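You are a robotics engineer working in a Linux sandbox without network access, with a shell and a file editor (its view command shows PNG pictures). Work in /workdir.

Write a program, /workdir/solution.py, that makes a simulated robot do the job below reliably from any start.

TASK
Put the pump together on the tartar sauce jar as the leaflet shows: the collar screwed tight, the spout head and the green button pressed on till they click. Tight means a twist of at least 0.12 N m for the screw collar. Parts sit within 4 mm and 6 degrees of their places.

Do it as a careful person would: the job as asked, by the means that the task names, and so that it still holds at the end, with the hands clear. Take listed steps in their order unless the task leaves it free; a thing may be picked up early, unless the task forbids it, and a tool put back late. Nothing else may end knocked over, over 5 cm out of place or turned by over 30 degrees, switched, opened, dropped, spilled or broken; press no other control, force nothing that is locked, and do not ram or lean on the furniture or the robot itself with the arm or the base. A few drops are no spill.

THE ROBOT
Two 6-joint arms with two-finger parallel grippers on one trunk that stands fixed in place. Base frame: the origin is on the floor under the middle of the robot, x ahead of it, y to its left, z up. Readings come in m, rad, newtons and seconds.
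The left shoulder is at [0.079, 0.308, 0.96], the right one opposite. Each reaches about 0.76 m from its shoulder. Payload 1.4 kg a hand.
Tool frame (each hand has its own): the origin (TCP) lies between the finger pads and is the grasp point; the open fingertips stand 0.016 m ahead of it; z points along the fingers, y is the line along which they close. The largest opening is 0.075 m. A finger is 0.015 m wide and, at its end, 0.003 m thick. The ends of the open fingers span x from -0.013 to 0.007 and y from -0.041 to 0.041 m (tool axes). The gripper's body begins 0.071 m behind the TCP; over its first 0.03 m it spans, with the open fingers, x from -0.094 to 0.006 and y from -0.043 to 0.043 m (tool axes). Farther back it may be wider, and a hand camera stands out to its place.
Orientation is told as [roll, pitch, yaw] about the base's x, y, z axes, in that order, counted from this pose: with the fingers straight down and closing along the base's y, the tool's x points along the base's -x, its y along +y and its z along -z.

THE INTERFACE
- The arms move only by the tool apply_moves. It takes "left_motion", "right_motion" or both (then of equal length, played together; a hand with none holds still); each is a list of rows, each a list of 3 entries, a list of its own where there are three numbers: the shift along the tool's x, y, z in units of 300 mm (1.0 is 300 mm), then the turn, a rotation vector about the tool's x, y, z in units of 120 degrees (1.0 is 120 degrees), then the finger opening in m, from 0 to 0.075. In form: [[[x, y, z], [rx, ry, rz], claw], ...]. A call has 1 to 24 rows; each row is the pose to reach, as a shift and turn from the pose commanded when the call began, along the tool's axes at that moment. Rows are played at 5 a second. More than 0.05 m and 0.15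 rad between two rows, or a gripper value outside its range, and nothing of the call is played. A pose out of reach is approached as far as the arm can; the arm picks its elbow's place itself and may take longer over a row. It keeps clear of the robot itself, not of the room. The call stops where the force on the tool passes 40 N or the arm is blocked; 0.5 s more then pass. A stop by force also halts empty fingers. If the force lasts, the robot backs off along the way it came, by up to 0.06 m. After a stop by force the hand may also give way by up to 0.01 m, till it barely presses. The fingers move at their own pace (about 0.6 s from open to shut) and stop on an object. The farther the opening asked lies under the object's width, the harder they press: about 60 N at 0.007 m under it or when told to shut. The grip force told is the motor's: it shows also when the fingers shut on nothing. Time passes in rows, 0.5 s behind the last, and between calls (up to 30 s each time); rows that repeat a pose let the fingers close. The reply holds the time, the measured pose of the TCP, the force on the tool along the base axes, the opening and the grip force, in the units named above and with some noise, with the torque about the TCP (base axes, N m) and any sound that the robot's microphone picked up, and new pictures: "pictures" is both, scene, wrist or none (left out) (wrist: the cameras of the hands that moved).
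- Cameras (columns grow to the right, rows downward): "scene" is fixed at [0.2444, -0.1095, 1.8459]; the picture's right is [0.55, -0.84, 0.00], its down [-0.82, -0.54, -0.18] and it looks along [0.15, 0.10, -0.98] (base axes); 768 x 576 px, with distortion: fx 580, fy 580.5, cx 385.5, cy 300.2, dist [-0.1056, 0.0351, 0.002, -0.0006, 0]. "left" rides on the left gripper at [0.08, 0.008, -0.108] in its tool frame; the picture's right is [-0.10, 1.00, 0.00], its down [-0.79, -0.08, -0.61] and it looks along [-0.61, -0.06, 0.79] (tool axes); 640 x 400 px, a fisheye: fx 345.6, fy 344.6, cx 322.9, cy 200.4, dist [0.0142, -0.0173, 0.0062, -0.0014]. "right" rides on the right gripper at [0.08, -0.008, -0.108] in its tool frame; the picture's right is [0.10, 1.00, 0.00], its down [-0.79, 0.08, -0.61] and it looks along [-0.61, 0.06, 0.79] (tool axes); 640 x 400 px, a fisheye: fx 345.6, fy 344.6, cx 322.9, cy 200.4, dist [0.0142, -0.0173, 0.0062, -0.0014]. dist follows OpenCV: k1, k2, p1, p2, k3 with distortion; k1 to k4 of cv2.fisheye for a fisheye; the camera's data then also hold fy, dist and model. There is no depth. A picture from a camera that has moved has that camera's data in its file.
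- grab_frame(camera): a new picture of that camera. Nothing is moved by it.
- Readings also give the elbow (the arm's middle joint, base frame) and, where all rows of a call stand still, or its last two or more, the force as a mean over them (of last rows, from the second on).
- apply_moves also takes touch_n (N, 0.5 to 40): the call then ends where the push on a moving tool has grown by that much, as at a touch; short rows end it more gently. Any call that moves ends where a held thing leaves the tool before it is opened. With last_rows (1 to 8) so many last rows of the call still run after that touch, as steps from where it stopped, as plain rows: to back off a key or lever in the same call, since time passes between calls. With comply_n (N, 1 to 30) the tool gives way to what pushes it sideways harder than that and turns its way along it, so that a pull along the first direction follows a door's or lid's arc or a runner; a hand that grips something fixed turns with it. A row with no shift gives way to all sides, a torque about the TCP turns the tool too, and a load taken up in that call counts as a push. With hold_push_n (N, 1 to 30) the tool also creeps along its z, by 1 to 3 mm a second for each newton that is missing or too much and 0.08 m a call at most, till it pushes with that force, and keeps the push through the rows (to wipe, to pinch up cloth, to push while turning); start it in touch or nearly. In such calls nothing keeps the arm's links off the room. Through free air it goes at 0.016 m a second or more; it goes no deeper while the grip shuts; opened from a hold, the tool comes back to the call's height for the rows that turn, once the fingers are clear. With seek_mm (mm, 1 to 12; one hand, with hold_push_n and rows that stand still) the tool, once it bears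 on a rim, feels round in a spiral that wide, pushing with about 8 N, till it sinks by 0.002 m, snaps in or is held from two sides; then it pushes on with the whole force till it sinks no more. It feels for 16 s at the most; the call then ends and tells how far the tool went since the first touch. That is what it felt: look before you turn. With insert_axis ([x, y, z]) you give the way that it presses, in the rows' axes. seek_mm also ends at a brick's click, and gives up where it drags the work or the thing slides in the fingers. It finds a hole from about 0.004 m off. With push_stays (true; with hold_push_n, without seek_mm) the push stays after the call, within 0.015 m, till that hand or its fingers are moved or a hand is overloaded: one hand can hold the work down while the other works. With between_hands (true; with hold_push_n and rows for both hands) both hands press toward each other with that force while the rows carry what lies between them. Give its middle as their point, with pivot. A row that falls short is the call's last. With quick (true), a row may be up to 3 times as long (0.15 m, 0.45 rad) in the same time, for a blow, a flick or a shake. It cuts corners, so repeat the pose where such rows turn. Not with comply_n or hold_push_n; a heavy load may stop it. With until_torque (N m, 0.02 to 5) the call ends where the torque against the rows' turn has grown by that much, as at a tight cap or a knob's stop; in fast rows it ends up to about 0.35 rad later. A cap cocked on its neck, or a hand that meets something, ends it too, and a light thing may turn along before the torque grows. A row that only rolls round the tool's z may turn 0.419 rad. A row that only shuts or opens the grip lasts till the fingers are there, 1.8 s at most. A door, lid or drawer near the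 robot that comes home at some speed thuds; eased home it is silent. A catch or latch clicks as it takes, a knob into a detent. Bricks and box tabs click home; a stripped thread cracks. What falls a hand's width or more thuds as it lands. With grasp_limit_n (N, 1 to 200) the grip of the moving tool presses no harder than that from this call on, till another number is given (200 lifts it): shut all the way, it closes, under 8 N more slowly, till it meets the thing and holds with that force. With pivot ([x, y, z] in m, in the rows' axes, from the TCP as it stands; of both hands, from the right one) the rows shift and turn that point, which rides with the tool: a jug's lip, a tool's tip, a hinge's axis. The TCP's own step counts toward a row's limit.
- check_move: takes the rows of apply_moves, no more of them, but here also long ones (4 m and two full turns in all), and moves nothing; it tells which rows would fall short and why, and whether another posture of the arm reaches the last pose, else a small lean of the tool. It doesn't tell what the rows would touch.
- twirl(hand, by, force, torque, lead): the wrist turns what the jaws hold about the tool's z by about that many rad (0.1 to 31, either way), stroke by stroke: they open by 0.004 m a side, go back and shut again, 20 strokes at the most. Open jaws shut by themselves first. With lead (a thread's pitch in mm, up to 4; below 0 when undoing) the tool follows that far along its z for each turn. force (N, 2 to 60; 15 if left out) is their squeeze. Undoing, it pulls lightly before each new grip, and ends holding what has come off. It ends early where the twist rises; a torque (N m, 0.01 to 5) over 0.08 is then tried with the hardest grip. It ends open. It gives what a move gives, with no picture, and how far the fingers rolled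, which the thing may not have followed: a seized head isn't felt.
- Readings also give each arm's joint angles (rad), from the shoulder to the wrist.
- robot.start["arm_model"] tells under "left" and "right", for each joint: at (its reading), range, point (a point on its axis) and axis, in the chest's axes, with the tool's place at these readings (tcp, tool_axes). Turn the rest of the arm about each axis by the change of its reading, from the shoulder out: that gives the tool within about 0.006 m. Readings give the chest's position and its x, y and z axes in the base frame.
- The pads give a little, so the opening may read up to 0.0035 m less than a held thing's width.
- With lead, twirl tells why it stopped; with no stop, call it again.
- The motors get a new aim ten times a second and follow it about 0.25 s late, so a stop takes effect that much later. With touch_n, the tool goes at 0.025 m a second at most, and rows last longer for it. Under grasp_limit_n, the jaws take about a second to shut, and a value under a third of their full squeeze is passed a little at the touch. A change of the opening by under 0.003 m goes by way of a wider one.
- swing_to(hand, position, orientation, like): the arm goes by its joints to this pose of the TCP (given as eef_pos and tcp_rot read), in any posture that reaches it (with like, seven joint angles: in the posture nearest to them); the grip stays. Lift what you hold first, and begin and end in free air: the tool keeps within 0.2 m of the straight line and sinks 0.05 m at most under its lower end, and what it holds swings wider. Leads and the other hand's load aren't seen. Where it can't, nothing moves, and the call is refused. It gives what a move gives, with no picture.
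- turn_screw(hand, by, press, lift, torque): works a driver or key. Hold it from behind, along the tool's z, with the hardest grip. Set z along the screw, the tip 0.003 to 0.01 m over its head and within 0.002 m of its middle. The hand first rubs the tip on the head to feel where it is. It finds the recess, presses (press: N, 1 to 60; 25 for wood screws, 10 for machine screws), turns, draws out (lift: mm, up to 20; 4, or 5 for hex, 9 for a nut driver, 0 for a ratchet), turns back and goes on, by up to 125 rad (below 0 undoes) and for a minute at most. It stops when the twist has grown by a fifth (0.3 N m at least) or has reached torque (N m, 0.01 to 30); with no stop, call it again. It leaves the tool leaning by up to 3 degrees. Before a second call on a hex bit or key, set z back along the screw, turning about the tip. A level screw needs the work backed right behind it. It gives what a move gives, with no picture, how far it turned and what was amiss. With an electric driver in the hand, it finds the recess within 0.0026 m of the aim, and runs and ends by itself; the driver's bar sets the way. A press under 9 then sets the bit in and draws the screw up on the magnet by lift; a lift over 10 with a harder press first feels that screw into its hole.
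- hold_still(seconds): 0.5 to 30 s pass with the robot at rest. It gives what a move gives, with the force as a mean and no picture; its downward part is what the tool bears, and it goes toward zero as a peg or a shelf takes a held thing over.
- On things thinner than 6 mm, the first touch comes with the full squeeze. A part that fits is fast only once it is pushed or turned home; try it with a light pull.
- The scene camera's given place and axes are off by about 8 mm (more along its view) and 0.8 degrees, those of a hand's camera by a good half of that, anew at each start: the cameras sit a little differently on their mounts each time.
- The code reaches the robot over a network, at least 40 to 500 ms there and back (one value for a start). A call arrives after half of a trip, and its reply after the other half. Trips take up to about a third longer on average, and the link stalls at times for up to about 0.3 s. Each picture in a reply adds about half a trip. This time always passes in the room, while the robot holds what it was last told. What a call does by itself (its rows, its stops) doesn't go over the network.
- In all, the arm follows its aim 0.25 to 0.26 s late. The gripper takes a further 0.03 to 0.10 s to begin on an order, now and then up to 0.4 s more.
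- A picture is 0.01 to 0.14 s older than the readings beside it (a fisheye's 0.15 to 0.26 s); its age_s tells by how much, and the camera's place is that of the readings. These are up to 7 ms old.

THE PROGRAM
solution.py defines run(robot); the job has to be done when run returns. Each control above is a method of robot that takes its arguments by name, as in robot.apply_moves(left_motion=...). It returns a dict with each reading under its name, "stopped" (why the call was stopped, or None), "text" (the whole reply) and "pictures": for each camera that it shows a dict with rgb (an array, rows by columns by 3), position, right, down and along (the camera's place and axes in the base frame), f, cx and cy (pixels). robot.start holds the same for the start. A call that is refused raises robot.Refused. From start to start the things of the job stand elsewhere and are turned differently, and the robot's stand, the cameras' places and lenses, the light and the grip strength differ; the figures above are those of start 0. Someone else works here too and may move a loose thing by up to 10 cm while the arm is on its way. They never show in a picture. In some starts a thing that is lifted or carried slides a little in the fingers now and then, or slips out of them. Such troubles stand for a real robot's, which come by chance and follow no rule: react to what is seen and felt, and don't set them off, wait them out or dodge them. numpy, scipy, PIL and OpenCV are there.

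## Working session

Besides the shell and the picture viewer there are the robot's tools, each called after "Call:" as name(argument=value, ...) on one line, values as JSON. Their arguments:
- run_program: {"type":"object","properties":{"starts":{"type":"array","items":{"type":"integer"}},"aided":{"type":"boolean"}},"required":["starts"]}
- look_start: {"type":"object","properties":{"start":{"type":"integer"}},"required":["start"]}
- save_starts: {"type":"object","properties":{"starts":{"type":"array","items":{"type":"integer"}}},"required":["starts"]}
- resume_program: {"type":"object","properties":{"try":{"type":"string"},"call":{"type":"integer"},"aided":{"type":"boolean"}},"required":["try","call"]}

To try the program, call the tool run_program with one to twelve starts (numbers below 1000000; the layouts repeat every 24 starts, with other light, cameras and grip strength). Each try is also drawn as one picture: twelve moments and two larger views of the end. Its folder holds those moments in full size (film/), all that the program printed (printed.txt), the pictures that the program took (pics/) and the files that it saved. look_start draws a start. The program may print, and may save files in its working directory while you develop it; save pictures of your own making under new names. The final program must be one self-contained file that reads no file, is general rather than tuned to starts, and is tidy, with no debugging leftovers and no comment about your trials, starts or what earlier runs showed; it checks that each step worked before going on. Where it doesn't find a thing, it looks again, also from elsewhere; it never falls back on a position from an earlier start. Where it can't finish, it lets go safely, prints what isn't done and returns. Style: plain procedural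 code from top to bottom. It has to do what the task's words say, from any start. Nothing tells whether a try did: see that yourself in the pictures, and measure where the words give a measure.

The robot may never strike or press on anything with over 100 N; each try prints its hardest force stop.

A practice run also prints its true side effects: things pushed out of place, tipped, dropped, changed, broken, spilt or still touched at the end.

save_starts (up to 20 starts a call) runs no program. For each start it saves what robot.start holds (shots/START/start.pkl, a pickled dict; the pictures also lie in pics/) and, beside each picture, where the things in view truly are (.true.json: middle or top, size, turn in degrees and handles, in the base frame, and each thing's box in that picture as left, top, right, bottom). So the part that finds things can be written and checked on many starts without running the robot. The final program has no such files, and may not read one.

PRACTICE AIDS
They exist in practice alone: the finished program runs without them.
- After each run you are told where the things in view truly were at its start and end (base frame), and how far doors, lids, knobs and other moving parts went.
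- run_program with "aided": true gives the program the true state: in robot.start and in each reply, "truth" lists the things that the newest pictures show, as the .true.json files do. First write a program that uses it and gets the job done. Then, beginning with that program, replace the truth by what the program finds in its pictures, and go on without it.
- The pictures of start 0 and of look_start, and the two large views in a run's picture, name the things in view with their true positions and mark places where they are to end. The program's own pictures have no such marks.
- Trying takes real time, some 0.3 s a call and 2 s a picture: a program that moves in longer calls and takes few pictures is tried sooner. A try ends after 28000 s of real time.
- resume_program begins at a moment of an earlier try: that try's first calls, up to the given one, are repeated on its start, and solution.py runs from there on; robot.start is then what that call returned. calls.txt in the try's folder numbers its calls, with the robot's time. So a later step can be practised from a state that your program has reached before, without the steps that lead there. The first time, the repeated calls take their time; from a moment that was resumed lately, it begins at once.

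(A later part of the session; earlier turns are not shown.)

```bash
cd /workdir; cat src/25_shapes.py
```

```text
# ---------------------------------------------------------------- shapes

def solid(low, high, radius, bore=0, half=(0, 0), at=(0, 0, 0), lean=0.0, ball=False):
    """A prism along z, sizes in mm: a rectangle of the half sizes with a rim of the radius round it.

    It is kept as the planes that bound it, and as points and directions along its edges.
    """
    low, high, radius, bore, half = low / 1000, high / 1000, radius / 1000, bore / 1000, np.array([*half, 0]) / 1000
    pose = np.array(at) / 1000, turn([0, lean, 0])
    normals = np.vstack([heading(np.arange(16) * np.pi / 8), UP, -UP])
    bounds = np.r_[np.abs(normals[:16]) @ half + radius, high, -low]
    if ball:
        normals[:16] = unit(normals[:16] + UP * np.tile([.5, -.5], 8)[:, None])
        bounds = radius * (.88 + normals[:, 2])
    rings = [] if ball else [(low, radius, half), (high, radius, half)] + ([(high, bore, half)] if bore else [])
    points, along = [np.zeros((0, 3))], [np.zeros((0, 3))]
    for height, size, core in rings:
        outward = heading((np.arange(181) + .5) * np.pi / 90)
        ring = np.sign(outward) * core + outward * size + UP * height
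        length = np.r_[0, np.cumsum(norm(np.diff(ring, axis=0)))]
        count = int(np.clip(length[-1] / .005, 12, 48))
        marks = (np.arange(count) + .5) * length[-1] / count
        here, ahead = (np.stack([np.interp(marks + step, length, ring[:, k]) for k in range(3)], 1) for step in (-2e-4, 2e-4))
        points.append((here + ahead) / 2)
        along.append(unit(ahead - here))
    normals = normals @ pose[1].T
    return dict(low=low, high=high, radius=radius, half=half, pose=pose, ball=ball, planes=np.c_[normals, bounds + normals @ pose[0]],
                middle=pose[0] + pose[1] @ UP * (low + high) / 2, size=np.hypot(norm(half) + radius, (high - low) / 2),
                points=pose[0] + np.vstack(points) @ pose[1].T, along=np.vstack(along) @ pose[1].T)


def block(corners):
    """A convex solid through its corners."""
    planes = np.unique(np.round(ConvexHull(corners).equations, 6), axis=0) * [1, 1, 1, -1]
    return dict(planes=np.resize(planes, (18, 4)), middle=corners.mean(0), size=norm(corners - corners.mean(0)).max(), corners=corners)


SHAPES = {
    "jar": [solid(0, 8, 5, half=(58, 58)), solid(8, 124, 5.5, bore=3, half=(46.3, 46.3))],
    "lid": [solid(7, 10, .5, half=(55, 55)), solid(10, 34.3, 21, bore=16.5), solid(0, 7, 1, half=(46.5, 46.5))],
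    "barrel": [solid(5, 120, 15.5), solid(120, 123, 21), solid(123, 134, 15.7, bore=12.7)],
    "ball": [solid(0, 14, 7, ball=True)],
    "spring": [solid(.8, 69.6, 10.8)],
    "plunger": [solid(0, 19.6, 11.2), solid(19.6, 104.3, 5.7)],
    "collar": [solid(.5, 30.5, 26.4, bore=6.6)],
    "ring": [solid(.6, 10.6, 13, bore=6.5)],
    "spout": [solid(0, 29.5, 14.8), solid(29.5, 38.5, 4.8), solid(15, 79, 5.5, at=(0, 0, 22), lean=-1.6), solid(1, 15.5, 5.5, at=(-82.5, 0, 0))],
    "button": [solid(1, 12, 18.7)],
    "pump board": [solid(0, 8, 12, half=(123, 98)), solid(8, 30, 20.5, bore=16.5, at=(-75, 65, 0)), solid(8, 30, 6, at=(-75, -5, 0)), solid(8, 18, 6, at=(-75, -68, 0))],
    "spout board": [solid(0, 8, 12, half=(123, 98)), solid(8, 18, 15.5, at=(80, 65, 0)), solid(8, 19, 5.3, at=(-5, -55, 0))],
}
# A finger's outline in the tool's axes, with y counted outward from its pad.
FINGER_OUTLINE = np.array([[-32.7, .9, -15], [-6.5, 0, 15.3], [5.2, 0, 16], [6.2, 2.4, 16], [6, 7.4, -11], [6.2, 20, -42]]) / 1000
FINGER_BLOCKS = [[block(np.array([[x, y * side, z] for z, rear, thick in levels for x in (rear, 6.3) for y in (0, thick)]) / 1000)
                  for levels in ([(16, -7, 2.5), (-11, -30, 7.5)], [(-11, -30, 7.5), (-45, -58, 22)], [(-45, -58, 22), (-70, -94, 25)])]
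                 for side in (-1, 1)]
HAND_BLOCKS = [block(np.array([[x, y, z] for x in xs for y in (-width, width) for z in zs]) / 1000)
               for xs, width, zs in (((-94, 7), 46, (-66, -100)), ((-80, -8), 36, (-100, -200)))]


def finger_shift(gap, side):
    return np.array([0, side * gap / 2, 0])


def hand_solids(pose, gap):
    """The hand's blocks, each with its pose."""
    fingers = [(part, (pose[0] + pose[1] @ finger_shift(gap, side), pose[1])) for side, parts in zip((-1, 1), FINGER_BLOCKS) for part in parts]
    return fingers + [(part, pose) for part in HAND_BLOCKS]


def thing_solids(things):
    return [(part, thing["pose"]) for thing in things for part in SHAPES[thing["kind"]]]


def placed(solids):
    """The planes, middles and sizes of solids in the base frame."""
    planes, middles = np.zeros((len(solids), 18, 4), np.float32), np.zeros((len(solids), 3))
    for k, (part, (position, axes)) in enumerate(solids):
        normals = part["planes"][:, :3] @ axes.T
        planes[k], middles[k] = np.c_[normals, part["planes"][:, 3] + normals @ position], position + axes @ part["middle"]
    return planes, middles, np.array([part["size"] for part, _ in solids])


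def hidden(eye, points, blockers, shrink=.0008):
    """Which points can't be seen from the eye for the placed solids."""
    planes, middles, sizes = blockers
    rays = (points - eye).astype(np.float32)
    ahead = np.clip((middles - eye) @ rays.T / (rays * rays).sum(1), 0, 1)
    solids, lines = np.nonzero(norm(eye + ahead[..., None] * rays - middles[:, None]) < sizes[:, None])
    room = (planes[..., 3] - shrink - planes[..., :3] @ eye.astype(np.float32))[solids]
    pace = apply(planes[solids, :, :3], rays[lines]) + 1e-12
    enter, leave = np.where(pace < 0, room / pace, 0).max(1), np.where(pace > 0, room / pace, 1).min(1)
    return np.bincount(lines, enter < np.minimum(leave, 1), len(points)) > 0


def edges(thing, eye):
    """Points along a thing's edges and its outline as seen from the eye, and their directions."""
    position, axes = thing["pose"]
    points, along = [], []
    for part in SHAPES[thing["kind"]]:
        origin, turned = part["pose"]
        seen_from = ((eye - position) @ axes - origin) @ turned
        if part["ball"]:
            # A mirror ball shows the table in its lower part; what stands out is the line where the table's image ends.
            spokes = unit(unit(seen_from - part["middle"]) + unit(heading(np.arange(21) * np.pi / 10) - UP * .1) @ axes)
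            points.append(part["middle"] + unit(spokes[1:] + spokes[:-1]) * part["radius"])
            along.append(unit(spokes[1:] - spokes[:-1]))
            continue
        points.append(part["points"])
        along.append(part["along"])
        heights = np.linspace(part["low"], part["high"], 2 * min(int((part["high"] - part["low"]) / .004), 14) + 1)[1::2]
        for side in (-1, 1):
            corner = np.zeros(3)
            for _ in range(2):
                x, y, _ = seen_from - corner
                outward = heading(np.arctan2(y, x) + side * np.arccos(min(part["radius"] / np.hypot(x, y), 1)))
                corner = np.sign(outward) * part["half"]
            points.append(origin + (corner + outward * part["radius"] + heights[:, None] * UP) @ turned.T)
            along.append(np.tile(turned[:, 2], (len(heights), 1)))
    return position + np.vstack(points) @ axes.T, np.vstack(along) @ axes.T
```

```bash
cd /workdir; cat src/30_cam.py
```

```text
# ---------------------------------------------------------------- cameras and calibration

GRAIN_STEP = 0.0012
WORKTOP = np.array([[.26, .95], [-.66, .66]])


def project(view, points, pose=None):
    """Pixels of points in the base frame, or in the frame that the camera's pose is given in."""
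    position, axes = pose or view["pose"]
    local, k = (points - position) @ axes, view["dist"]
    if view["model"] == "fisheye":
        radius = np.hypot(local[..., 0], local[..., 1]) + 1e-12
        angle = np.arctan2(radius, local[..., 2])
        square = np.minimum(angle * angle, 2.2)
        scale = angle * (1 + square * (k[0] + square * (k[1] + square * (k[2] + square * k[3])))) / radius
        x, y = local[..., 0] * scale, local[..., 1] * scale
    else:
        depth = np.maximum(local[..., 2], 1e-3)
        a, b = local[..., 0] / depth, local[..., 1] / depth
        square = np.minimum(a * a + b * b, 2)
        scale = 1 + square * (k[0] + square * (k[1] + square * k[4]))
        x = a * scale + 2 * k[2] * a * b + k[3] * (square + 2 * a * a)
        y = b * scale + 2 * k[3] * a * b + k[2] * (square + 2 * b * b)
    return np.stack([view["f"] * x + view["cx"], view["fy"] * y + view["cy"]], -1)


def sight_lines(view, pixels):
    """Directions of pixels in the base frame."""
    matrix = np.array([[view["f"], 0, view["cx"]], [0, view["fy"], view["cy"]], [0, 0, 1]])
    undo = cv2.fisheye.undistortPoints if view["model"] == "fisheye" else cv2.undistortPoints
    flat = undo(np.asarray(pixels, float).reshape(-1, 1, 2), matrix, np.array(view["dist"], float)).reshape(-1, 2)
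    return unit(np.c_[flat, np.ones(len(flat))]) @ view["pose"][1].T


def on_level(view, pixels, height):
    lines = sight_lines(view, pixels)
    return view["pose"][0] + lines * ((height - view["pose"][0][2]) / np.minimum(lines[:, 2], -1e-3))[:, None]


def sample(image, pixels):
    """The image's values at pixels, and zero outside of it."""
    flat = np.asarray(pixels, np.float32).reshape(-1, 2)
    padded = np.pad(flat, ((0, 200 - len(flat) % 200), (0, 0))).reshape(-1, 200, 2)
    values = cv2.remap(image, padded, None, cv2.INTER_LINEAR)
    return values.reshape((-1,) + image.shape[2:])[:len(flat)].reshape(np.shape(pixels)[:-1] + image.shape[2:])


def paint_block(mask, view, corners):
    """Fills in where a convex block shows in the picture."""
    shares = np.linspace(0, 1, 5)[:, None, None, None]
    pixels = project(view, (corners[:, None] * shares + corners[None] * (1 - shares)).reshape(-1, 3))
    cv2.fillConvexPoly(mask, cv2.convexHull(np.round(np.clip(pixels, -3000, 3000)).astype(np.int32)), 1)


def fit_fingers(arm, views):
    """Finds where the camera truly sits on the hand from the outline of the open fingers."""
    image = np.log(np.median([view["rgb"].mean(-1) for view in views], axis=0) + 15)
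    points, along = [], []
    for side in (-1, 1):
        outline = (FINGER_OUTLINE + [0, views[0]["gap"] / 2, 0]) * [1, side, 1]
        for first, second, count in zip(outline, outline[1:], (10, 4, 2, 8, 8)):
            points += list(np.linspace(first, second, count + 2)[1:-1])
            along += [(second - first) * side] * count
    points, along, spread = np.array(points), np.array(along), np.array([.004] * 3 + [.005] * 3)
    change = np.zeros(6)
    for reach in (30, 20, 12, 6, 3, 2, 2):
        pose = nudge(arm["camera"], change)
        pixels = project(views[0], points, pose)
        normals = unit(project(views[0], points + along * .01, pose) - pixels)[:, ::-1] * [1, -1]
        offsets = np.arange(-reach - 1, reach + 1.01, .25)
        across = pixels[:, None] + offsets[:, None] * normals[:, None]
        values = map_coordinates(image, [across[..., 1], across[..., 0]], order=1, mode="nearest")
        rise, offsets = values[:, 6:] - values[:, :-6], offsets[3:-3]
        peak = np.maximum(rise - rise.max(1, keepdims=True) / 2, 0) * (np.abs(offsets - offsets[rise.argmax(1), None]) < 2)
        found = (peak * offsets).sum(1) / (peak.sum(1) + 1e-9)
        slopes = np.array([((project(views[0], points, nudge(pose, 1e-4 * e)) - pixels) * normals).sum(1) for e in np.eye(6)]).T / 1e-4
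        step = np.zeros(6)
        for _ in range(6):
            weights = (rise.max(1) > .2) / (.1 + (found - slopes @ step) ** 2 / max(reach / 2, 1))
            step = np.linalg.solve(slopes.T * weights @ slopes + np.diag(spread ** -2), slopes.T * weights @ found - change / spread ** 2)
        change += step
    note("fingers", arm["name"], change * 1e3, "px", np.median(np.abs(found)))  #DBG
    arm["camera"] = nudge(arm["camera"], change)


def new_view(world, name, picture):
    view = dict(picture, name=name)
    if name == "scene":
        axes = np.array([picture["right"], picture["down"], picture["along"]]).T
        view["pose"] = view["given"] = np.array(picture["position"]), turn(turn_vector(axes))
    else:
        arm = world["arms"][name]
        view.update(q=arm["q"], play=arm["play"], gap=arm["gap"])
    view["arms"] = {key: (arm["q"], arm["gap"]) for key, arm in world["arms"].items()}
    view["aim"] = world["arms"].get(name, {}).get("aim")  #DBG
    view["t"] = world["reply"]["t"]  #DBG
    return view


def expected_pose(world, view):
    if view["name"] == "scene":
        return view["given"]
    arm = world["arms"][view["name"]]
    return compose(true_pose(arm, view["q"], view["play"]), arm["camera"])


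def mask_robot(world, view):
    """Notes what the robot itself hides in the view: its hands as solids, and as masks the pixels that are "clear"
    of its other parts and "free" of all of it."""
    masks = np.zeros((2,) + view["rgb"].shape[:2], np.uint8)
    view["solids"] = []
    for name, (q, gap) in view["arms"].items():
        arm = world["arms"][name]
        if name == view["name"]:
            pose, blocks = compose(view["pose"], invert(arm["camera"])), []
        else:
            pose = true_pose(arm, q)
            stalk = np.vstack([CUBE * .008 + [-.01, 0, -.13], CUBE * .016 + arm["camera"][0] + [.008, 0, -.008]])
            joints = [*chain(arm, q)[2][1:4], pose[0] + pose[1] @ [-.044, 0, -.2]]
            blocks = [pose[0] + stalk @ pose[1].T] + [np.vstack([first + CUBE * .045, second + CUBE * .045]) for first, second in zip(joints, joints[1:])]
        solids = hand_solids(pose, gap)[:-1 if name == view["name"] else None]
        view["solids"] += solids
        for mask, parts in zip(masks, (blocks, [position + part["corners"] @ axes.T for part, (position, axes) in solids])):
            for corners in parts:
                if name == view["name"] or (((corners - view["pose"][0]) @ view["pose"][1])[:, 2] > .01).all():
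                    paint_block(mask, view, corners)
    view["clear"], view["free"] = (1 - cv2.dilate(mask, np.ones((5, 5), np.uint8)) for mask in (masks[0], masks.max(0)))


def find_grain(view):
    """Marks in the wood's grain, taken from the picture as if seen from straight above."""
    view["marks"], view["looks"], sight = np.zeros((0, 3)), np.zeros((0, 128), np.float32), 2.6 * (view["pose"][0][2] - TABLE)
    xs, ys = (np.arange(max(low, eye - sight), min(high, eye + sight), GRAIN_STEP) for (low, high), eye in zip(WORKTOP, view["pose"][0]))
    if min(len(xs), len(ys)) < 30:
        return
    grid = np.stack(np.broadcast_arrays(xs[:, None], ys[None], TABLE), -1).astype(np.float32)
    pixels = project(view, grid, tuple(part.astype(np.float32) for part in view["pose"])).astype(np.float32)
    blur = GRAIN_STEP * view["f"] / (view["pose"][0][2] - TABLE) / 4
    colours = cv2.remap(cv2.GaussianBlur(view["rgb"].astype(np.float32), (0, 0), blur), pixels, None, cv2.INTER_LINEAR)
    wood = (colours[..., 0] - colours[..., 2] > .15 * colours[..., 0]) & (colours[..., 0] > 50) & (colours[..., 0] < 254)
    wood &= cv2.remap(view["free"], pixels, None, cv2.INTER_NEAREST) > 0
    wood &= norm(grid[..., :2] - view["pose"][0][:2]) < sight
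    wood = cv2.erode(wood.astype(np.uint8), np.ones((7, 7), np.uint8))
    left, top, width, height = cv2.boundingRect(wood)
    if min(width, height) < 30:
        return
    wood, grey = wood[top:top + height, left:left + width], np.log(colours[top:top + height, left:left + width].sum(-1) + 10)
    mean = cv2.blur(grey * wood, (31, 31)) / (cv2.blur(wood.astype(np.float32), (31, 31)) + 1e-6)
    grain = np.clip(128 + (grey - mean) * wood * 1500, 0, 255).astype(np.uint8)
    sift = cv2.SIFT_create(1200, contrastThreshold=0.02, enable_precise_upscale=True)
    marks = {mark.pt: mark for mark in sift.detect(grain, cv2.erode(wood, np.ones((7, 7), np.uint8)))}
    for mark in marks.values():
        mark.angle = 0
    if len(marks) > 10:
        marks, looks = sift.compute(grain, list(marks.values()))
        places = np.array([[xs[top] + m.pt[1] * GRAIN_STEP, ys[left] + m.pt[0] * GRAIN_STEP, TABLE] for m in marks])
        view["marks"], view["looks"] = unit(places - view["pose"][0]) @ view["pose"][1], unit(looks).astype(np.float32)


def ground(view, which=slice(None)):
    """Where the view's marks lie on the table, how that follows the camera's pose, and how surely."""
    position, axes = view["pose"]
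    lines = view["marks"][which] @ axes.T
    reach = lines * ((TABLE - position[2]) / lines[:, 2])[:, None]
    flatten = (np.eye(3) - lines[:, :, None] / lines[:, 2, None, None] * UP)[:, :2]
    slopes = np.concatenate([flatten, flatten @ back(np.cross(np.eye(3), reach[:, None]))], -1)
    return (position + reach)[:, :2], slopes, np.maximum(norm(reach) / view["f"] / np.sqrt(-lines[:, 2]), GRAIN_STEP) * .7


def match_grain(view, places, looks, reach):
    """Indices of the view's marks and of the given ones that are the same spots of the table."""
    own, none = ground(view)[0], np.zeros(0, int)
    if min(len(own), len(places)) < 12:
        return none, none
    near = (np.abs(own[:, :1] - places[:, 0]) < reach) & (np.abs(own[:, 1:] - places[:, 1]) < reach)
    alike = np.where(near, view["looks"] @ looks.T, 0)
    best = alike.argmax(1)
    first = np.flatnonzero((alike.max(1) > .86) & (alike.argmax(0)[best] == np.arange(len(own))))
    if len(first) < 12:
        return none, none
    fits = cv2.findHomography(own[first] * 1000, places[best[first]] * 1000, cv2.RANSAC, 1.5)[1]
    if fits is None or fits.sum() < max(12, .15 * len(first)):
        return none, none
    first = first[fits[:, 0] > 0]
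    return first, best[first]


def error_slopes(arm, view):
    """How the camera's pose follows each of the arm's errors."""
    (position, axes), jacobian, _ = chain(arm, view["q"])
    seat = np.kron(np.eye(2), axes)
    slopes = np.hstack([seat, jacobian, jacobian * weight_arms(arm, view["q"]), -jacobian * view["play"], np.eye(6)[:, :3]])
    slopes[:3] += np.cross(slopes[3:].T, axes @ arm["camera"][0]).T
    return slopes


def register(world, views, reach):
    """Places the views by the table's grain, and refines the errors of the arms with them."""
    for view in views:
        view["pose"] = expected_pose(world, view)
        mask_robot(world, view)
        find_grain(view)
    ties = []
    for i, view in enumerate(views):
        ties.append((i, None, *match_grain(view, world["marks"], world["looks"], reach * (4 if view["name"] == "scene" else 1))))
        if not len(world["marks"]):
            ties += [(i, k, *match_grain(view, ground(views[k])[0], views[k]["looks"], reach)) for k in range(i)]
    ties = [tie for tie in ties if len(tie[2])]
    arms, size, first = list(world["arms"].values()), len(ERROR_GUESS), 6 * len(views)
    known = np.concatenate([arm["errors"] for arm in arms])
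    for slack in (20, 10, 5, 2, 1, 1, 1)[0 if reach > .02 else 2:]:
        matrix, pull = np.zeros((first + 2 * size,) * 2), np.zeros(first + 2 * size)

        def add(columns, slopes, misses, weights):
            matrix[np.ix_(columns, columns)] += slopes.T * weights @ slopes
            pull[columns] += slopes.T * weights @ misses

        for i, k, own, other in ties:
            places, slopes, spread = ground(views[i], own)
            columns = np.arange(6) + 6 * i
            if k is None:
                misses = world["marks"][other] - places
            else:
                other_places, other_slopes, other_spread = ground(views[k], other)
                misses, spread = other_places - places, np.hypot(spread, other_spread)
                slopes, columns = np.concatenate([slopes, -other_slopes], -1), np.r_[columns, np.arange(6) + 6 * k]
            weights = min(1, 60 / len(own)) / (spread ** 2 + (norm(misses) / slack) ** 2)
            add(columns, slopes.reshape(-1, len(columns)), misses.ravel(), np.repeat(weights, 2))
        for i, view in enumerate(views):
            misses, columns = pose_error(expected_pose(world, view), view["pose"]), np.arange(6) + 6 * i
            if view["name"] == "scene":
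                add(columns, np.eye(6), misses, np.array([.012] * 3 + [.012] * 3) ** -2)
                continue
            index = list(world["arms"]).index(view["name"])
            add(np.r_[columns, first + index * size + np.arange(size)], np.hstack([np.eye(6), -error_slopes(arms[index], view)]),
                misses, np.array([.0005] * 3 + [.002] * 3) ** -2)
        matrix[first:, first:] += world["sureness"]
        pull[first:] += world["sureness"] @ (known - np.concatenate([arm["errors"] for arm in arms]))
        step = np.linalg.solve(matrix, pull)
        for i, view in enumerate(views):
            view["pose"] = nudge(view["pose"], step[6 * i:6 * i + 6])
        for index, arm in enumerate(arms):
            arm["errors"] = arm["errors"] + step[first + index * size:first + (index + 1) * size]
    world["sureness"] = np.linalg.inv(np.linalg.inv(matrix)[first:, first:])
    for i, view in enumerate(views):
        view["ties"] = sum(len(tie[2]) for tie in ties if i in tie[:2])
        mask_robot(world, view)
    if not len(world["marks"]) and ties:
        places = np.vstack([(ground(views[i], own)[0] + ground(views[k], other)[0]) / 2 for i, k, own, other in ties])
        looks = np.vstack([views[i]["looks"][own] + views[k]["looks"][other] for i, k, own, other in ties])
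        kept = np.unique(np.round(places / .003), axis=0, return_index=True)[1]
        world["marks"], world["looks"] = places[kept], unit(looks[kept]).astype(np.float32)


# Poses for the first look round, for the left arm: the TCP, yaw, tilt, sideways lean, opening.
LOOKOUTS = [(.30, .42, 1.00, .10, .05, .00, WIDE), (.45, .44, .97, -.15, .10, .20, 0), (.27, .33, .95, .35, -.30, -.10, 0),
            (.36, .40, .96, -.70, .15, -.20, WIDE), (.52, .30, .96, .10, .25, .00, WIDE), (.31, .15, .95, -.60, -.12, .15, 0),
            (.45, .15, .97, -1.0, .10, -.15, 0), (.54, .15, .99, -.45, .45, .10, 0)]


def look_round(world):
    """Takes both cameras over the table and calibrates the arms by what they see."""
    views, count = [], len(LOOKOUTS)
    for step in range(count):
        paths = {}
        for name, arm in world["arms"].items():
            x, y, z, yaw, tilt, lean, arm["opening"] = LOOKOUTS[step if arm["side"] > 0 else count - 1 - step]
            axes = turn([lean * arm["side"], 0, 0]) @ tool_axes(yaw * arm["side"], tilt)
            q = solve(arm, (np.array([x, y * arm["side"], z]), axes))[0]
            paths[name] = joint_line(arm, arm["q"], q) + [q] * 2
        pictures = follow(world, paths, pictures="wrist")["pictures"]
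        views += [new_view(world, name, pictures[name]) for name in paths]
    for name, arm in world["arms"].items():
        fit_fingers(arm, [view for view in views if view["name"] == name and view["gap"] > WIDE - .001])
    register(world, views, .08)
    return views


def new_world(robot):
    world = dict(robot=robot, things=[], arms={name: new_arm(robot.start, name) for name in ("left", "right")},
                 sureness=np.diag(np.tile(ERROR_SPREAD, 2) ** -2), marks=np.zeros((0, 2)), looks=np.zeros((0, 128), np.float32))
    take_readings(world, robot.start)
    return world
```

```bash
cd /workdir; cat src/35_fit.py src/40_move.py
```

```text
# ---------------------------------------------------------------- fitting shapes to pictures

def in_sight(view, points, blockers):
    """The pixels of points, and which of them show in the picture."""
    pixels, size = project(view, points), view["rgb"].shape[1::-1]
    inside = (pixels > 3).all(1) & (pixels < np.subtract(size, 4)).all(1) & ((points - view["pose"][0]) @ view["pose"][1][:, 2] > 0)
    inside[inside] = sample(view["clear"], pixels[inside]) > 0
    inside[inside] = ~hidden(view["pose"][0], points[inside], blockers)
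    return pixels, inside


def coil_picture(view, thing):
    """The picture with the gaps between a spring's coils filled in."""
    pitch = .007 * view["f"] / norm(thing["pose"][0] - view["pose"][0])
    key = "coils", int(pitch / 2) * 2 + 3
    if key not in view:
        grey = cv2.GaussianBlur(np.log(view["rgb"].astype(np.float32) + 20), (0, 0), .6)
        disc = cv2.getStructuringElement(cv2.MORPH_ELLIPSE, (5, 5))
        wires = np.maximum(cv2.morphologyEx(grey, cv2.MORPH_BLACKHAT, disc), cv2.morphologyEx(grey, cv2.MORPH_TOPHAT, disc)).max(-1)
        disc = cv2.getStructuringElement(cv2.MORPH_ELLIPSE, (key[1], key[1]))
        filled = cv2.GaussianBlur(cv2.morphologyEx(np.clip(wires, .05, .25), cv2.MORPH_CLOSE, disc), (0, 0), 1)
        view[key] = np.dstack([(filled * 800).astype(np.uint8)] * 3)
    return view[key]


def trace(view, thing, others, reach):
    """Looks for edges across those of a thing, as far as reach. Gives the places and the strengths of the best
    few at each point, in pixels, and how the thing's edges and the camera move them."""
    eye = view["pose"][0]
    points, along = edges(thing, eye)
    pixels, shown = in_sight(view, points, placed(thing_solids([thing] + others) + view["solids"]))
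    points, along, pixels = points[shown], along[shown], pixels[shown]
    moves = (project(view, points + np.eye(3)[:, None] * 1e-4) - pixels) / 1e-4
    tangents = unit(np.einsum("kij,ik->ij", moves, along))
    normals = tangents[:, ::-1] * [1, -1]
    scale = view["f"] / norm(thing["pose"][0] + thing["pose"][1] @ SHAPES[thing["kind"]][0]["middle"] - eye)
    count = int(2 * min(reach * scale + 4, 40))
    offsets = np.arange(-count, count + 1) / 2
    across = pixels[:, None, None] + offsets[:, None, None] * normals[:, None, None] + np.array([-1.5, 0, 1.5])[:, None] * tangents[:, None, None]
    image = coil_picture(view, thing) if thing["kind"] == "spring" else view["rgb"]
    values = np.log(sample(image, np.clip(across, 0, np.subtract(image.shape[1::-1], 1))).astype(np.float32) + 20)
    level = values.mean(2)
    rise = np.maximum(norm(level[:, 4:] - level[:, :-4]) - .4 * norm(values[:, 2:-2, 2] - values[:, 2:-2, 0]), 0)
    before, here, after = rise[:, :-2], rise[:, 1:-1], rise[:, 2:]
    peaks = np.where((here > before) & (here >= after), here, 0)
    best = np.argsort(-peaks / (1 + (offsets[3:-3] / count) ** 2), 1)[:, :2 + count // 7]
    before, here, after, peaks = (np.take_along_axis(a, best, 1) for a in (before, here, after, peaks))
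    places = offsets[3:-3][best] + np.clip(.25 * (after - before) / np.maximum(2 * here - before - after, 1e-6), -.25, .25)
    shifts = np.einsum("kij,ij->ik", moves, normals)
    return dict(places=places, strengths=peaks ** 2 / (peaks ** 2 + .02), scale=np.full(len(points), scale), span=np.full(len(points), count - 2.0),
                slopes=np.hstack([shifts, np.cross(points - thing["pose"][0], shifts)]),
                camera_slopes=-np.hstack([shifts, np.cross(points - eye, shifts)]), pixels=pixels)


def agreement(found, shifts, blur):
    """How well each found edge agrees with the thing's edges, shifted by so many pixels."""
    width = np.hypot(found["scale"] * blur, .9)[:, None]
    return found["strengths"] * np.exp(-.5 * ((found["places"] - shifts[..., None]) / width) ** 2), width[:, 0]


def fit(things, freedoms, views, others, search=0.0, slack=None):
    """Moves the things till their edges lie on those in the views.

    Each thing's freedom has for its columns the shifts and turns that it may well have; slack has the same for each view.
    With search it first tries places as far off as that. Each thing's "score" then tells how well it fits, from 0 to 1.
    """
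    bodies, freedoms = things + (views if slack else []), freedoms + (slack or [])
    ends = np.cumsum([0] + [freedom.shape[1] for freedom in freedoms])
    moved, picker = np.zeros(ends[-1]), np.random.default_rng(0)
    for reach, blurs in ([(search, (.002, .0015))] if search else []) + [(.003, (.001, .0007, .0004)), (.001, (.0004, .0002, 0))]:
        traces = []
        for i, thing in enumerate(things):
            for k, view in enumerate(views):
                found = trace(view, thing, others + things[:i] + things[i + 1:], reach)
                found["rows"], found["owner"] = np.zeros((len(found["scale"]), ends[-1])), np.full(len(found["scale"]), i)
                found["rows"][:, ends[i]:ends[i + 1]] = found["slopes"] @ freedoms[i]
                if slack:
                    j = len(things) + k
                    found["rows"][:, ends[j]:ends[j + 1]] = found["camera_slopes"] @ freedoms[j]
                for key in ("places", "strengths"):
                    found[key] = np.pad(found[key], ((0, 0), (0, 13 - found[key].shape[1])))
                traces.append(found)
        found = {key: np.concatenate([part[key] for part in traces]) for key in traces[0]}
        used = max(np.count_nonzero(found["strengths"].any(0)), 1)
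        found.update(places=found["places"][:, :used], strengths=found["strengths"][:, :used])
        step, rows = np.zeros(ends[-1]), found["rows"]
        for i in list(range(len(things), len(bodies))) + list(range(len(things))) if reach == search else []:
            own = np.flatnonzero(rows[:, ends[i]:ends[i + 1]].any(1))
            own = {key: value[own[::len(own) // 250 + 1]] for key, value in found.items()}
            for width, blur in ((1.0, search / 5), (.4, search / 8), (.15, search / 12)):
                tries = np.tile(step, (300, 1))
                tries[1:, ends[i]:ends[i + 1]] += picker.normal(size=(299, ends[i + 1] - ends[i])) * width
                step = tries[np.argmax(agreement(own, tries @ own["rows"].T, blur)[0].max(-1).sum(-1) - .5 * (tries ** 2).sum(1))]
        for blur in np.repeat(blurs, 3):
            shares, width = agreement(found, rows @ step, blur)
            shares = shares ** 2 / (shares.sum(1, keepdims=True) + .1)
            weights = shares.sum(1) / width ** 2
            matrix = rows.T * weights @ rows + np.eye(ends[-1])
            step = np.linalg.solve(matrix, rows.T @ ((shares * found["places"]).sum(1) / width ** 2) - moved)
        moved += step
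        for i, body in enumerate(bodies):
            body["pose"] = nudge(body["pose"], freedoms[i] @ step[ends[i]:ends[i + 1]])
    hits = agreement(found, rows @ step, .0002)[0].max(1) - np.minimum(found["strengths"].sum(1) / found["span"], .5)
    doubt = np.linalg.inv(matrix)
    for i, thing in enumerate(things):
        own, block = found["owner"] == i, slice(ends[i], ends[i + 1])
        thing.update(score=hits[own].sum() / (own.sum() + 10), seen=own.sum(), doubt=freedoms[i] @ doubt[block, block] @ freedoms[i].T)


# ---------------------------------------------------------------- moving among things

def skin(part, spacing, radius):
    """Balls (x, y, z, radius) that cover one of the hand's blocks."""
    corners = part["corners"].reshape(2, 2, 2, 3)
    counts = [int(norm(np.diff(corners, axis=k)).max() / spacing) + 2 for k in range(3)]
    grid = np.einsum("ai,bj,ck,ijkd->abcd", *(np.linspace([1, 0], [0, 1], count) for count in counts), corners)
    outside = np.ones(counts, bool)
    outside[1:-1, 1:-1, 1:-1] = False
    return np.c_[grid[outside], np.full(outside.sum(), radius)]


FINGER_SKINS = [np.vstack([skin(parts[0], .01, 0), skin(parts[1], .016, .001), skin(parts[2], .02, .003)]) for parts in FINGER_BLOCKS]
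HAND_SKIN = np.vstack([skin(HAND_BLOCKS[0], .02, .005), skin(HAND_BLOCKS[1], .03, .01), np.linspace([-.01, 0, -.135, .018], [.088, 0, -.116, .026], 6)])


def arm_balls(arm, q, gap, load=None):
    """Middles and radii of balls that cover the arm at joint angles q, with the thing that it carries."""
    balls = [HAND_SKIN] + [balls + [0, side * gap / 2, 0, 0] for side, balls in zip((-1, 1), FINGER_SKINS)]
    if load:
        balls.append(np.pad(edges(dict(load, pose=load["grasp"]), np.array([1.0, 0, 0]))[0], ((0, 0), (0, 1))))
    balls, (position, axes), joints = np.vstack(balls), true_pose(arm, q), chain(arm, q)[2]
    links = np.concatenate([np.linspace(joints[..., j, :], joints[..., j + 1, :], count, axis=-2) for j, count in ((1, 5), (2, 6), (3, 3))], -2)
    return np.concatenate([position[..., None, :] + balls[:, :3] @ back(axes), links], -2), np.r_[balls[:, 3], np.full(links.shape[-2], .055)]


def distance(things, points, sideways=0.0, within=.06):
    """How far points are from the things, as far as that is within the limit; sideways widens the things."""
    flat = points.reshape(-1, 3).astype(np.float32)
    far = np.full(len(flat), within, np.float32)
    for thing in things:
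        parts, (position, axes) = SHAPES[thing["kind"]], thing["pose"]
        size = max(norm(part["middle"] - parts[0]["middle"]) + part["size"] for part in parts) + within
        offsets = flat - (position + axes @ parts[0]["middle"]).astype(np.float32)
        near = np.flatnonzero(np.einsum("ij,ij->i", offsets, offsets) < size ** 2)
        for part in parts if len(near) else []:
            origin, turned = compose(thing["pose"], part["pose"])
            local = (flat[near] - origin) @ turned
            out = np.hypot(*np.maximum(np.abs(local[:, :2]) - part["half"][:2], 0).T) - part["radius"] - sideways
            over = np.maximum(part["low"] - local[:, 2], local[:, 2] - part["high"])
            far[near] = np.minimum(far[near], np.where((out > 0) & (over > 0), np.hypot(out, over), np.maximum(out, over)))
    return far.reshape(points.shape[:-1])


def room(things, balls, others=None):
    """How much room balls have to the table, to the leaflet behind the work, to the things and to other balls."""
    points, radii = balls
    height = points[..., 2] - TABLE
    far = np.minimum(np.minimum(height, .9 * (.735 + height / 2 - points[..., 0])), distance(things, points, .002, .09))
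    if others:
        apart, nearest = cKDTree(others[0].reshape(-1, 3)).query(points[..., ::-3, :], distance_upper_bound=.2)
        far[..., ::-3] = np.minimum(far[..., ::-3], apart - others[1][nearest % len(others[1])] - .015)
    return (far - radii).min(-1)


def other_arm(world, arm):
    return world["arms"]["right" if arm["side"] > 0 else "left"]


def present_balls(arm):
    return arm_balls(arm, arm["q"], arm["gap"], arm["held"])


def lying(world, *but):
    """The known things that no hand holds."""
    held = [arm["held"] for arm in world["arms"].values()]
    return [thing for thing in world["things"] if not any(thing is other for other in held + list(but))]


def check_hold(arm):
    """Raises a setback if what the hand carried has left its fingers."""
    if arm["held"] and arm["gap"] < arm["held"]["least gap"]:
        thing, arm["held"] = arm["held"], None
        thing["lost"] = True
        raise Setback(f"the {thing['kind']} slipped out of the fingers")


def go_along(world, arm, path, free=True, **options):
    reply = follow(world, {arm["name"]: path + path[-1:]}, free, **options)
    check_hold(arm)
    if reply["stopped"] and free:
        raise Setback(f"the {arm['name']} arm was stopped: {reply['stopped']}")
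    return reply


def go_straight(world, arm, goal, step=.012, free=True, **options):
    return go_along(world, arm, tool_line(arm, goal, step), free, **options)


def travel(world, arm, goal):
    """Takes the arm to the joint angles by the shortest of some ways that keeps clear of everything."""
    things, others, gap = lying(world), present_balls(other_arm(world, arm)), max(arm["gap"], arm["opening"])
    ends, picker = np.array([arm["q"], goal]), np.random.default_rng(1)
    end_room, end_places = room(things, arm_balls(arm, ends, gap, arm["held"]), others), true_pose(arm, ends)[0]
    vias = []
    for q, outward in zip(ends, heading(-arm["side"] * ends[:, 0])):
        shifts = np.array([rise * UP - draw * outward for rise, draw in ((.05, 0), (.1, .03), (.16, .07), (.02, .08), (.08, .16), (.22, .15))])
        position, axes = true_pose(arm, q)
        high = np.array([q[0], -.1, 1.5, .9, 1.57, q[5]])
        vias.append([q, *solve(arm, (position + shifts, axes), np.tile(q, (len(shifts), 1)))[0], (q + high) / 2, high])
    ways = [np.array([ends[0], first, second, ends[1]]) for first in vias[0] for second in vias[1]]
    ways.sort(key=lambda way: np.abs(np.diff(way, axis=0) * [1.5, 1.5, 1.2, .7, .6, .4]).max(1).sum() + .1 * np.diff(way, axis=0).any(1).sum())
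    best = -np.inf, None
    for count in range(len(ways) + 60):
        way = ways[count] if count < len(ways) else best[1] + picker.normal(size=(4, 6)) * [[0], [.15], [.15], [0]]
        way[1:3] = np.clip(way[1:3], np.minimum(arm["range"][:, 0] + .05, ends.min(0)), np.maximum(arm["range"][:, 1] - .05, ends.max(0)))
        path = [q for first, second in zip(way, way[1:]) if (first != second).any() for q in joint_line(arm, first, second)] or [goal]
        steps = np.vstack([path, (np.array(path[1:] + path[-1:]) + path) / 2])
        away = norm(true_pose(arm, steps)[0][:, None] - end_places)
        need = np.minimum((end_room - .002 + .2 * away).min(1), .025)
        spare = (room(things, arm_balls(arm, steps, gap, arm["held"]), others) - need).min()
        best = max(best, (spare, way, path), key=lambda found: found[0])
        if spare >= 0:
            break
    note("travel", arm["name"], count, "spare", best[0], "ends", end_room * 1e3, "rows", len(best[2]))  #DBG
    if best[0] < -.012:
        raise Setback(f"no free way for the {arm['name']} arm")
    go_along(world, arm, best[2])


def rest_angles(arm):
    return solve(arm, (np.array([.2, .5 * arm["side"], 1.0]), tool_axes(.3 * arm["side"], .1)))[0]


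def park(world, arm):
    if np.abs(arm["q"] - rest_angles(arm)).max() > .1:
        travel(world, arm, rest_angles(arm))


def strain(q):
    """How awkward postures are: near full stretch or near the ends of the wrist's travel."""
    near_ends = [(.95 - q[..., 2]) / .4, (q[..., 2] - 2.5) / .3, (np.abs(q[..., 3]) - 1.3) / .2, (np.abs(q[..., 5]) - 1.6) / .3]
    return sum(np.maximum(excess, 0) ** 2 for excess in near_ends) + (q[..., 4] - 1.57) ** 2 + .15 * q[..., 5] ** 2


def ease(arm, poses, rises, gap, things, others=None):
    """What it costs the arm to bring the tool down to each of the poses through the rises; infinite where it can't."""
    position, axes = poses[0].reshape(-1, 3), poses[1].reshape(-1, 3, 3)
    cost, left, q = np.zeros(len(position)), np.flatnonzero(axes[:, 2, 2] < .2), None
    for rise in rises:
        if len(left):
            q, reached = solve(arm, (position[left] + rise * UP, axes[left]), q)
            left, q = left[reached], q[reached]
        if len(left):
            free = room(things, arm_balls(arm, q, gap), others)
            cost[left] = np.maximum(cost[left], strain(q) + (np.maximum(min(rise * .7, .015) - free, 0) / .006) ** 2)
            left, q = left[free > -.0005], q[free > -.0005]
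    cost[np.setdiff1d(np.arange(len(cost)), left)] = np.inf
    return cost.reshape(poses[0].shape[:-1])


def look(world, *arms):
    """Placed views from the cameras of these arms, which stand still for it."""
    pictures = command(world, {arm["name"]: [arm["aim"]] for arm in arms}, pictures="wrist")["pictures"]
    for arm in arms:
        check_hold(arm)
    views = [new_view(world, arm["name"], pictures[arm["name"]]) for arm in arms]
    register(world, views, .015)
    for view in views:  #DBG
        view["truth"] = world["reply"].get("truth")  #DBG
        world.setdefault("shots", []).append(view)  #DBG
        note("  look", view["name"], len(world["shots"]) - 1, "ties", view["ties"], pose_error(view["pose"], expected_pose(world, view)) * 1e3)  #DBG
    return views


def watch(world, arm, target, worker=None, drop=.0, slopes=(.2, .35, .5, .7)):
    """Brings the arm's camera to look at a point, from the side of the worker's line of sight if there is one.

    It leaves the worker room to go down by drop.
    """
    azimuth, slope, far = (a.ravel() for a in np.meshgrid(np.arange(-2.4, 2.41, .2), slopes, (.21, .24, .28)))
    lines = heading(azimuth) * np.cos(slope)[:, None] - UP * np.sin(slope)[:, None]
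    axes = tool_axes(azimuth, 1.15 - slope)
    poses, cost = (target - lines * far[:, None] - axes @ arm["camera"][0], axes), 8 * far + (slope - slopes[0])
    points, radii = present_balls(other_arm(world, arm))
    if worker:
        eye = compose(tool_pose(worker), worker["camera"])[0]
        cost += 3 * (heading(azimuth) @ unit((target - eye) * [1, 1, 0])) ** 2
    cost += ease(arm, raised(poses, -.02), [.02], WIDE, lying(world), (np.stack([points, points - UP * drop / 2, points - UP * drop]), radii + .01))
    blockers = placed(thing_solids([thing for thing in lying(world) if distance([thing], target) > .02]))
    for k in np.argsort(cost)[:min(30, np.isfinite(cost).sum())]:
        if not hidden(target - lines[k] * far[k], target[None], blockers)[0]:
            note("watch", arm["name"], azimuth[k], slope[k], far[k], cost[k])  #DBG
            arm["opening"] = WIDE
            travel(world, arm, solve(arm, (poses[0][k], poses[1][k]))[0])
            return True
    return False
```

```bash
cd /workdir; cat src/50_plan.py src/60_act.py
```

```text
# ---------------------------------------------------------------- planning grips

PINCH = np.array([-.001, 0, .010])
YAWS, TILTS = np.meshgrid(np.arange(24) * np.pi / 12, np.radians([-75, -60, -45, -30, -15, 0, 8, 16, 23, 30, 36, 42, 55, 70, 85]), indexing="ij")
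# For each part: how high up it the fingertips reach, its width there, and the turn after which it looks the same.
GRIPS = {"lid": (.014, .042, np.pi / 2), "barrel": (.1245, .042, 0), "ball": (.001, .014, 0), "spring": (.050, .022, 0), "plunger": (.080, .0114, 0),
         "collar": (.008, .053, 0), "ring": (.0012, .026, 0), "spout": (.011, .0296, 2 * np.pi), "button": (.0015, .0374, 0)}


def grips(kind):
    """The tool's poses in a part's own frame at which it may be gripped, by yaw and tilt."""
    axes = tool_axes(YAWS, TILTS)
    height = GRIPS[kind][0] + .006 * np.cos(TILTS) + .007 * np.abs(np.sin(TILTS))
    return UP * height[..., None] - axes @ PINCH, axes


def same_turns(kind):
    """The turns about its axis that leave a part looking the same."""
    return np.arange(0, 2 * np.pi - .01, GRIPS[kind][2] or np.pi / 12)


def lift_height(thing):
    """How far a hand is raised to be clear of the thing that it would grip."""
    return .055 if thing["kind"] in ("spring", "plunger", "lid", "collar", "spout") else .045


def pick_costs(world, arm, thing, things):
    width, poses = GRIPS[thing["kind"]][1], compose(thing["pose"], grips(thing["kind"]))
    cost = ease(arm, poses, (0, .015, lift_height(thing)), min(width + .014, WIDE), things + [thing]) + (TILTS - .15) ** 2 * 2
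    if thing["kind"] == "spout":
        cost[np.abs(np.sin(YAWS)) > .3] = np.inf
    return cost + 40 * poses[1][..., 2, 1] ** 2


def place_costs(arm, kind, place, rise, things):
    """The cost of each grip for setting a part down at the place, turned as suits it best."""
    cost = ease(arm, compose(place, grips(kind)), (0, rise / 2, rise), GRIPS[kind][1] + .008, things)
    return np.min([np.roll(cost, -int(round(angle / np.pi * 12)), 0) for angle in same_turns(kind)], 0)


def plan_grip(world, thing, place, rise, things=None):
    """The cost, the arm and the grip that suit best for taking a thing to the place from rise above it."""
    things, best = lying(world, thing) if things is None else things, (np.inf, None, None)
    for arm in world["arms"].values():
        if norm(thing["pose"][0][:2] - arm["points"][0][:2]) < .74:
            cost = pick_costs(world, arm, thing, things)
            if place and np.isfinite(cost).any():
                cost = cost + place_costs(arm, thing["kind"], place, rise, things)
            k = np.unravel_index(cost.argmin(), cost.shape)
            if cost[k] < best[0]:
                best = cost[k], arm, tuple(part[k] for part in grips(thing["kind"]))
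                world["dbg"] = np.degrees([YAWS[k], TILTS[k]])  #DBG
    return best


def plan_place(world, arm, place, rise):
    """The place, turned as suits the arm best for setting down what it holds, or None if it can't."""
    thing = arm["held"]
    places = compose(place, (np.zeros(3), turn(np.multiply.outer(same_turns(thing["kind"]), UP))))
    places = np.broadcast_to(places[0], places[1].shape[:-1]), places[1]
    cost = ease(arm, raised(compose(places, invert(thing["grasp"])), .002), (0, rise / 2, rise), arm["gap"] + .008, lying(world))
    return (places[0][cost.argmin()], places[1][cost.argmin()]) if np.isfinite(cost.min()) else None


# ---------------------------------------------------------------- taking and setting down

def set_fingers(world, arm, opening, **options):
    arm["opening"] = opening
    return command(world, {arm["name"]: [arm["aim"]] * 2}, **options)


def freedom(*spreads, axes=np.eye(3), about=np.zeros(3)):
    """Shifts along and turns about the axes, the turns round a point that far from the thing's origin."""
    columns = np.kron(np.eye(2), axes) * spreads
    columns[:3] += np.cross(about, columns[3:].T).T
    return columns


def take(world, arm, thing, grip):
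    """Grips a thing and lifts it clear."""
    kind, things = thing["kind"], lying(world, thing)
    width, lift, goal = GRIPS[kind][1], lift_height(thing), compose(thing["pose"], grip)
    park(world, other_arm(world, arm))
    roomy = room(things, arm_balls(arm, solve(arm, raised(goal, .003))[0], width + .026)) > 0
    arm["opening"] = min(width + (.024 if roomy else .014), WIDE)
    travel(world, arm, solve(arm, raised(goal, lift))[0])
    before = thing["pose"]
    fit([thing], [freedom(.002, .002, .0003, .003, .003, .03 * (kind in ("lid", "spout")))], look(world, arm), things, .006)
    note("take", kind, arm["name"], "score", thing["score"], thing["seen"], "moved", pose_error(thing["pose"], before) * 1e3)  #DBG
    if thing["score"] < .15 or norm(thing["pose"][0] - before[0]) > .006:
        thing["lost"] = True
        raise Setback(f"the {kind} isn't where it was")
    goal = compose(thing["pose"], grip)
    go_straight(world, arm, raised(goal, .006))
    settle(world, arm, goal, PINCH, (.0013, .0012, .03))
    set_fingers(world, arm, 0, grasp_limit_n=30)
    note("gripped", kind, arm["gap"], world["reply"][arm["name"] + "_gripper_force"], pose_error(goal, tool_pose(arm)) * 1e3)  #DBG
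    if not .65 * width < arm["gap"] < width + .003:
        set_fingers(world, arm, min(width + .014, WIDE))
        go_straight(world, arm, raised(goal, lift))
        thing["lost"] = True
        raise Setback(f"the fingers missed the {kind}")
    position, axes = compose(invert(tool_pose(arm)), thing["pose"])
    centred = position - [0, spot((position, axes), GRIPS[kind][0] + .008)[1], 0]
    arm["held"] = thing
    thing.update({"grasp": (centred, axes), "least gap": arm["gap"] - .012 * (arm["gap"] > .036 and kind == "barrel") - .004})
    go_straight(world, arm, raised(tool_pose(arm), .02), .005)
    go_straight(world, arm, raised(goal, lift))


def hold_pose(arm, place):
    """The tool's pose that brings what it holds to the place."""
    return compose(place, invert(arm["held"]["grasp"]))


def let_go(world, arm, rise):
    """Opens the fingers a little and draws the hand up."""
    arm["held"] = None
    set_fingers(world, arm, min(arm["gap"] + .016, WIDE))
    go_straight(world, arm, raised(tool_pose(arm), rise), .008)


def set_down(world, arm, place):
    """Stands what the hand holds at the place."""
    thing = arm["held"]
    place = plan_place(world, arm, place, .04)
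    if place is None:
        raise Setback(f"the {thing['kind']} can't be set down there")
    travel(world, arm, solve(arm, hold_pose(arm, raised(place, .04)))[0])
    go_straight(world, arm, hold_pose(arm, raised(place, .008)))
    settle(world, arm, hold_pose(arm, raised(place, .004)), thing["grasp"][0], (.003, .002, .03), 5)
    go_straight(world, arm, hold_pose(arm, raised(place, -.003)), .003, free=False)
    note("set down", thing["kind"], pose_error(thing["pose"], place) * 1e3, arm["force"])  #DBG
    thing["pose"] = np.r_[thing["pose"][0][:2], place[0][2]], place[1]
    let_go(world, arm, lift_height(thing))


# ---------------------------------------------------------------- setting parts in

# For each part: what it goes on or into, the height of the mouth there, how high up the part it meets that, and how deep it goes.
MOUNTS = {"lid": ("jar", .124, 0, .007), "barrel": ("lid", .0343, 0, .120), "ball": ("barrel", .134, 0, -.001), "spring": ("barrel", .134, 0, .046),
          "plunger": ("barrel", .134, 0, .042), "collar": ("plunger", .1043, 0, .075), "ring": ("plunger", .1043, 0, .045),
          "spout": ("plunger", .1043, 0, .010), "button": ("spout", .0385, 0, .004)}


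def named(world, kind):
    return next(thing for thing in world["things"] if thing["kind"] == kind)


def mouth_pose(world, kind):
    """Where a part is when it just meets what it goes on or into."""
    base, height, lead, _ = MOUNTS[kind]
    axes = named(world, "jar")["pose"][1]
    return spot(named(world, base)["pose"], height) - UP * lead, turn(yaw_of(axes) * UP)


def measure(world, arm, watcher, search):
    """Finds how the held part lies in the fingers and where its base is, with both hands' cameras."""
    thing = arm["held"]
    base, views = named(world, MOUNTS[thing["kind"]][0]), look(world, arm, watcher)
    thing["pose"] = compose(tool_pose(arm), thing["grasp"])
    position, axes = tool_pose(arm)
    about, twist = position + axes @ PINCH - thing["pose"][0], .04 * (thing["kind"] in ("lid", "spout"))
    anchors = [other for other in world["things"] if other["kind"] in ("jar", "lid") and other is not thing and other is not base]
    wobble = .03 if base["kind"] in ("plunger", "spout") else .003
    freedoms = [freedom(.003, .002, .002, .02, .06, .02 + twist, axes=axes, about=about), freedom(.001, .001, .0005, wobble, wobble, .01)]
    freedoms += [freedom(.0004, .0004, .0002, .001, .001, .004) for _ in anchors]
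    slack = [freedom(*[.0007] * 3, *[.002] * 3) * (1 if view["ties"] > 25 else 4) for view in views]
    before = thing["pose"], base["pose"], views[0]["pose"], views[1]["pose"]  #DBG
    fit([thing, base] + anchors, freedoms, views, lying(world, base, *anchors), search, slack)
    note("measure", [(t["kind"], round(t["score"], 2), int(t["seen"])) for t in [thing, base] + anchors], *[pose_error(b["pose"], a) * 1e3 for a, b in zip(before, [thing, base] + views)])  #DBG
    for view in views: view["fitted"] = [dict(t) for t in world["things"]]  #DBG
    note("   truth", [(t["name"][-7:], t["centre"], t["tilt"], t["yaw"]) for t in world["reply"].get("truth", []) if t["centre"][2] > .8])  #DBG
    thing["grasp"] = compose(invert(tool_pose(arm)), thing["pose"])


def line_up(world, arm):
    """Brings the held part to just over its place, true to a fraction of a millimetre. Returns that place."""
    thing, watcher = arm["held"], other_arm(world, arm)
    kind, depth = thing["kind"], MOUNTS[thing["kind"]][3]
    seat = plan_place(world, arm, raised(mouth_pose(world, kind), -depth), depth + .025)
    if seat is None:
        raise Setback(f"the {kind} can't be set in as it is held")
    travel(world, arm, solve(arm, hold_pose(arm, raised(seat, depth + .025)))[0])
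    if not watch(world, watcher, mouth_pose(world, kind)[0] + UP * .01, arm, depth + .03):
        raise Setback("no view of the work")
    measure(world, arm, watcher, .006)
    for count in range(5):
        spin = wrap(yaw_of(mouth_pose(world, kind)[1]) - yaw_of(seat[1]), GRIPS[kind][2]) if GRIPS[kind][2] else 0
        mouth = mouth_pose(world, kind)[0], turn(spin * UP) @ seat[1]
        error = pose_error(raised(mouth, .004), thing["pose"])
        note("line up", kind, count, error * 1e3)  #DBG
        if norm(error[:2]) < .0006 and abs(error[2]) < .003 and norm(error[3:]) < .02:
            break
        if error[2] < -.008:
            go_straight(world, arm, hold_pose(arm, raised(mouth, .007)), .008)
        settle(world, arm, hold_pose(arm, raised(mouth, .004)), thing["grasp"][0], (.0005, .0018, .012))
        measure(world, arm, watcher, 0)
    return mouth
```

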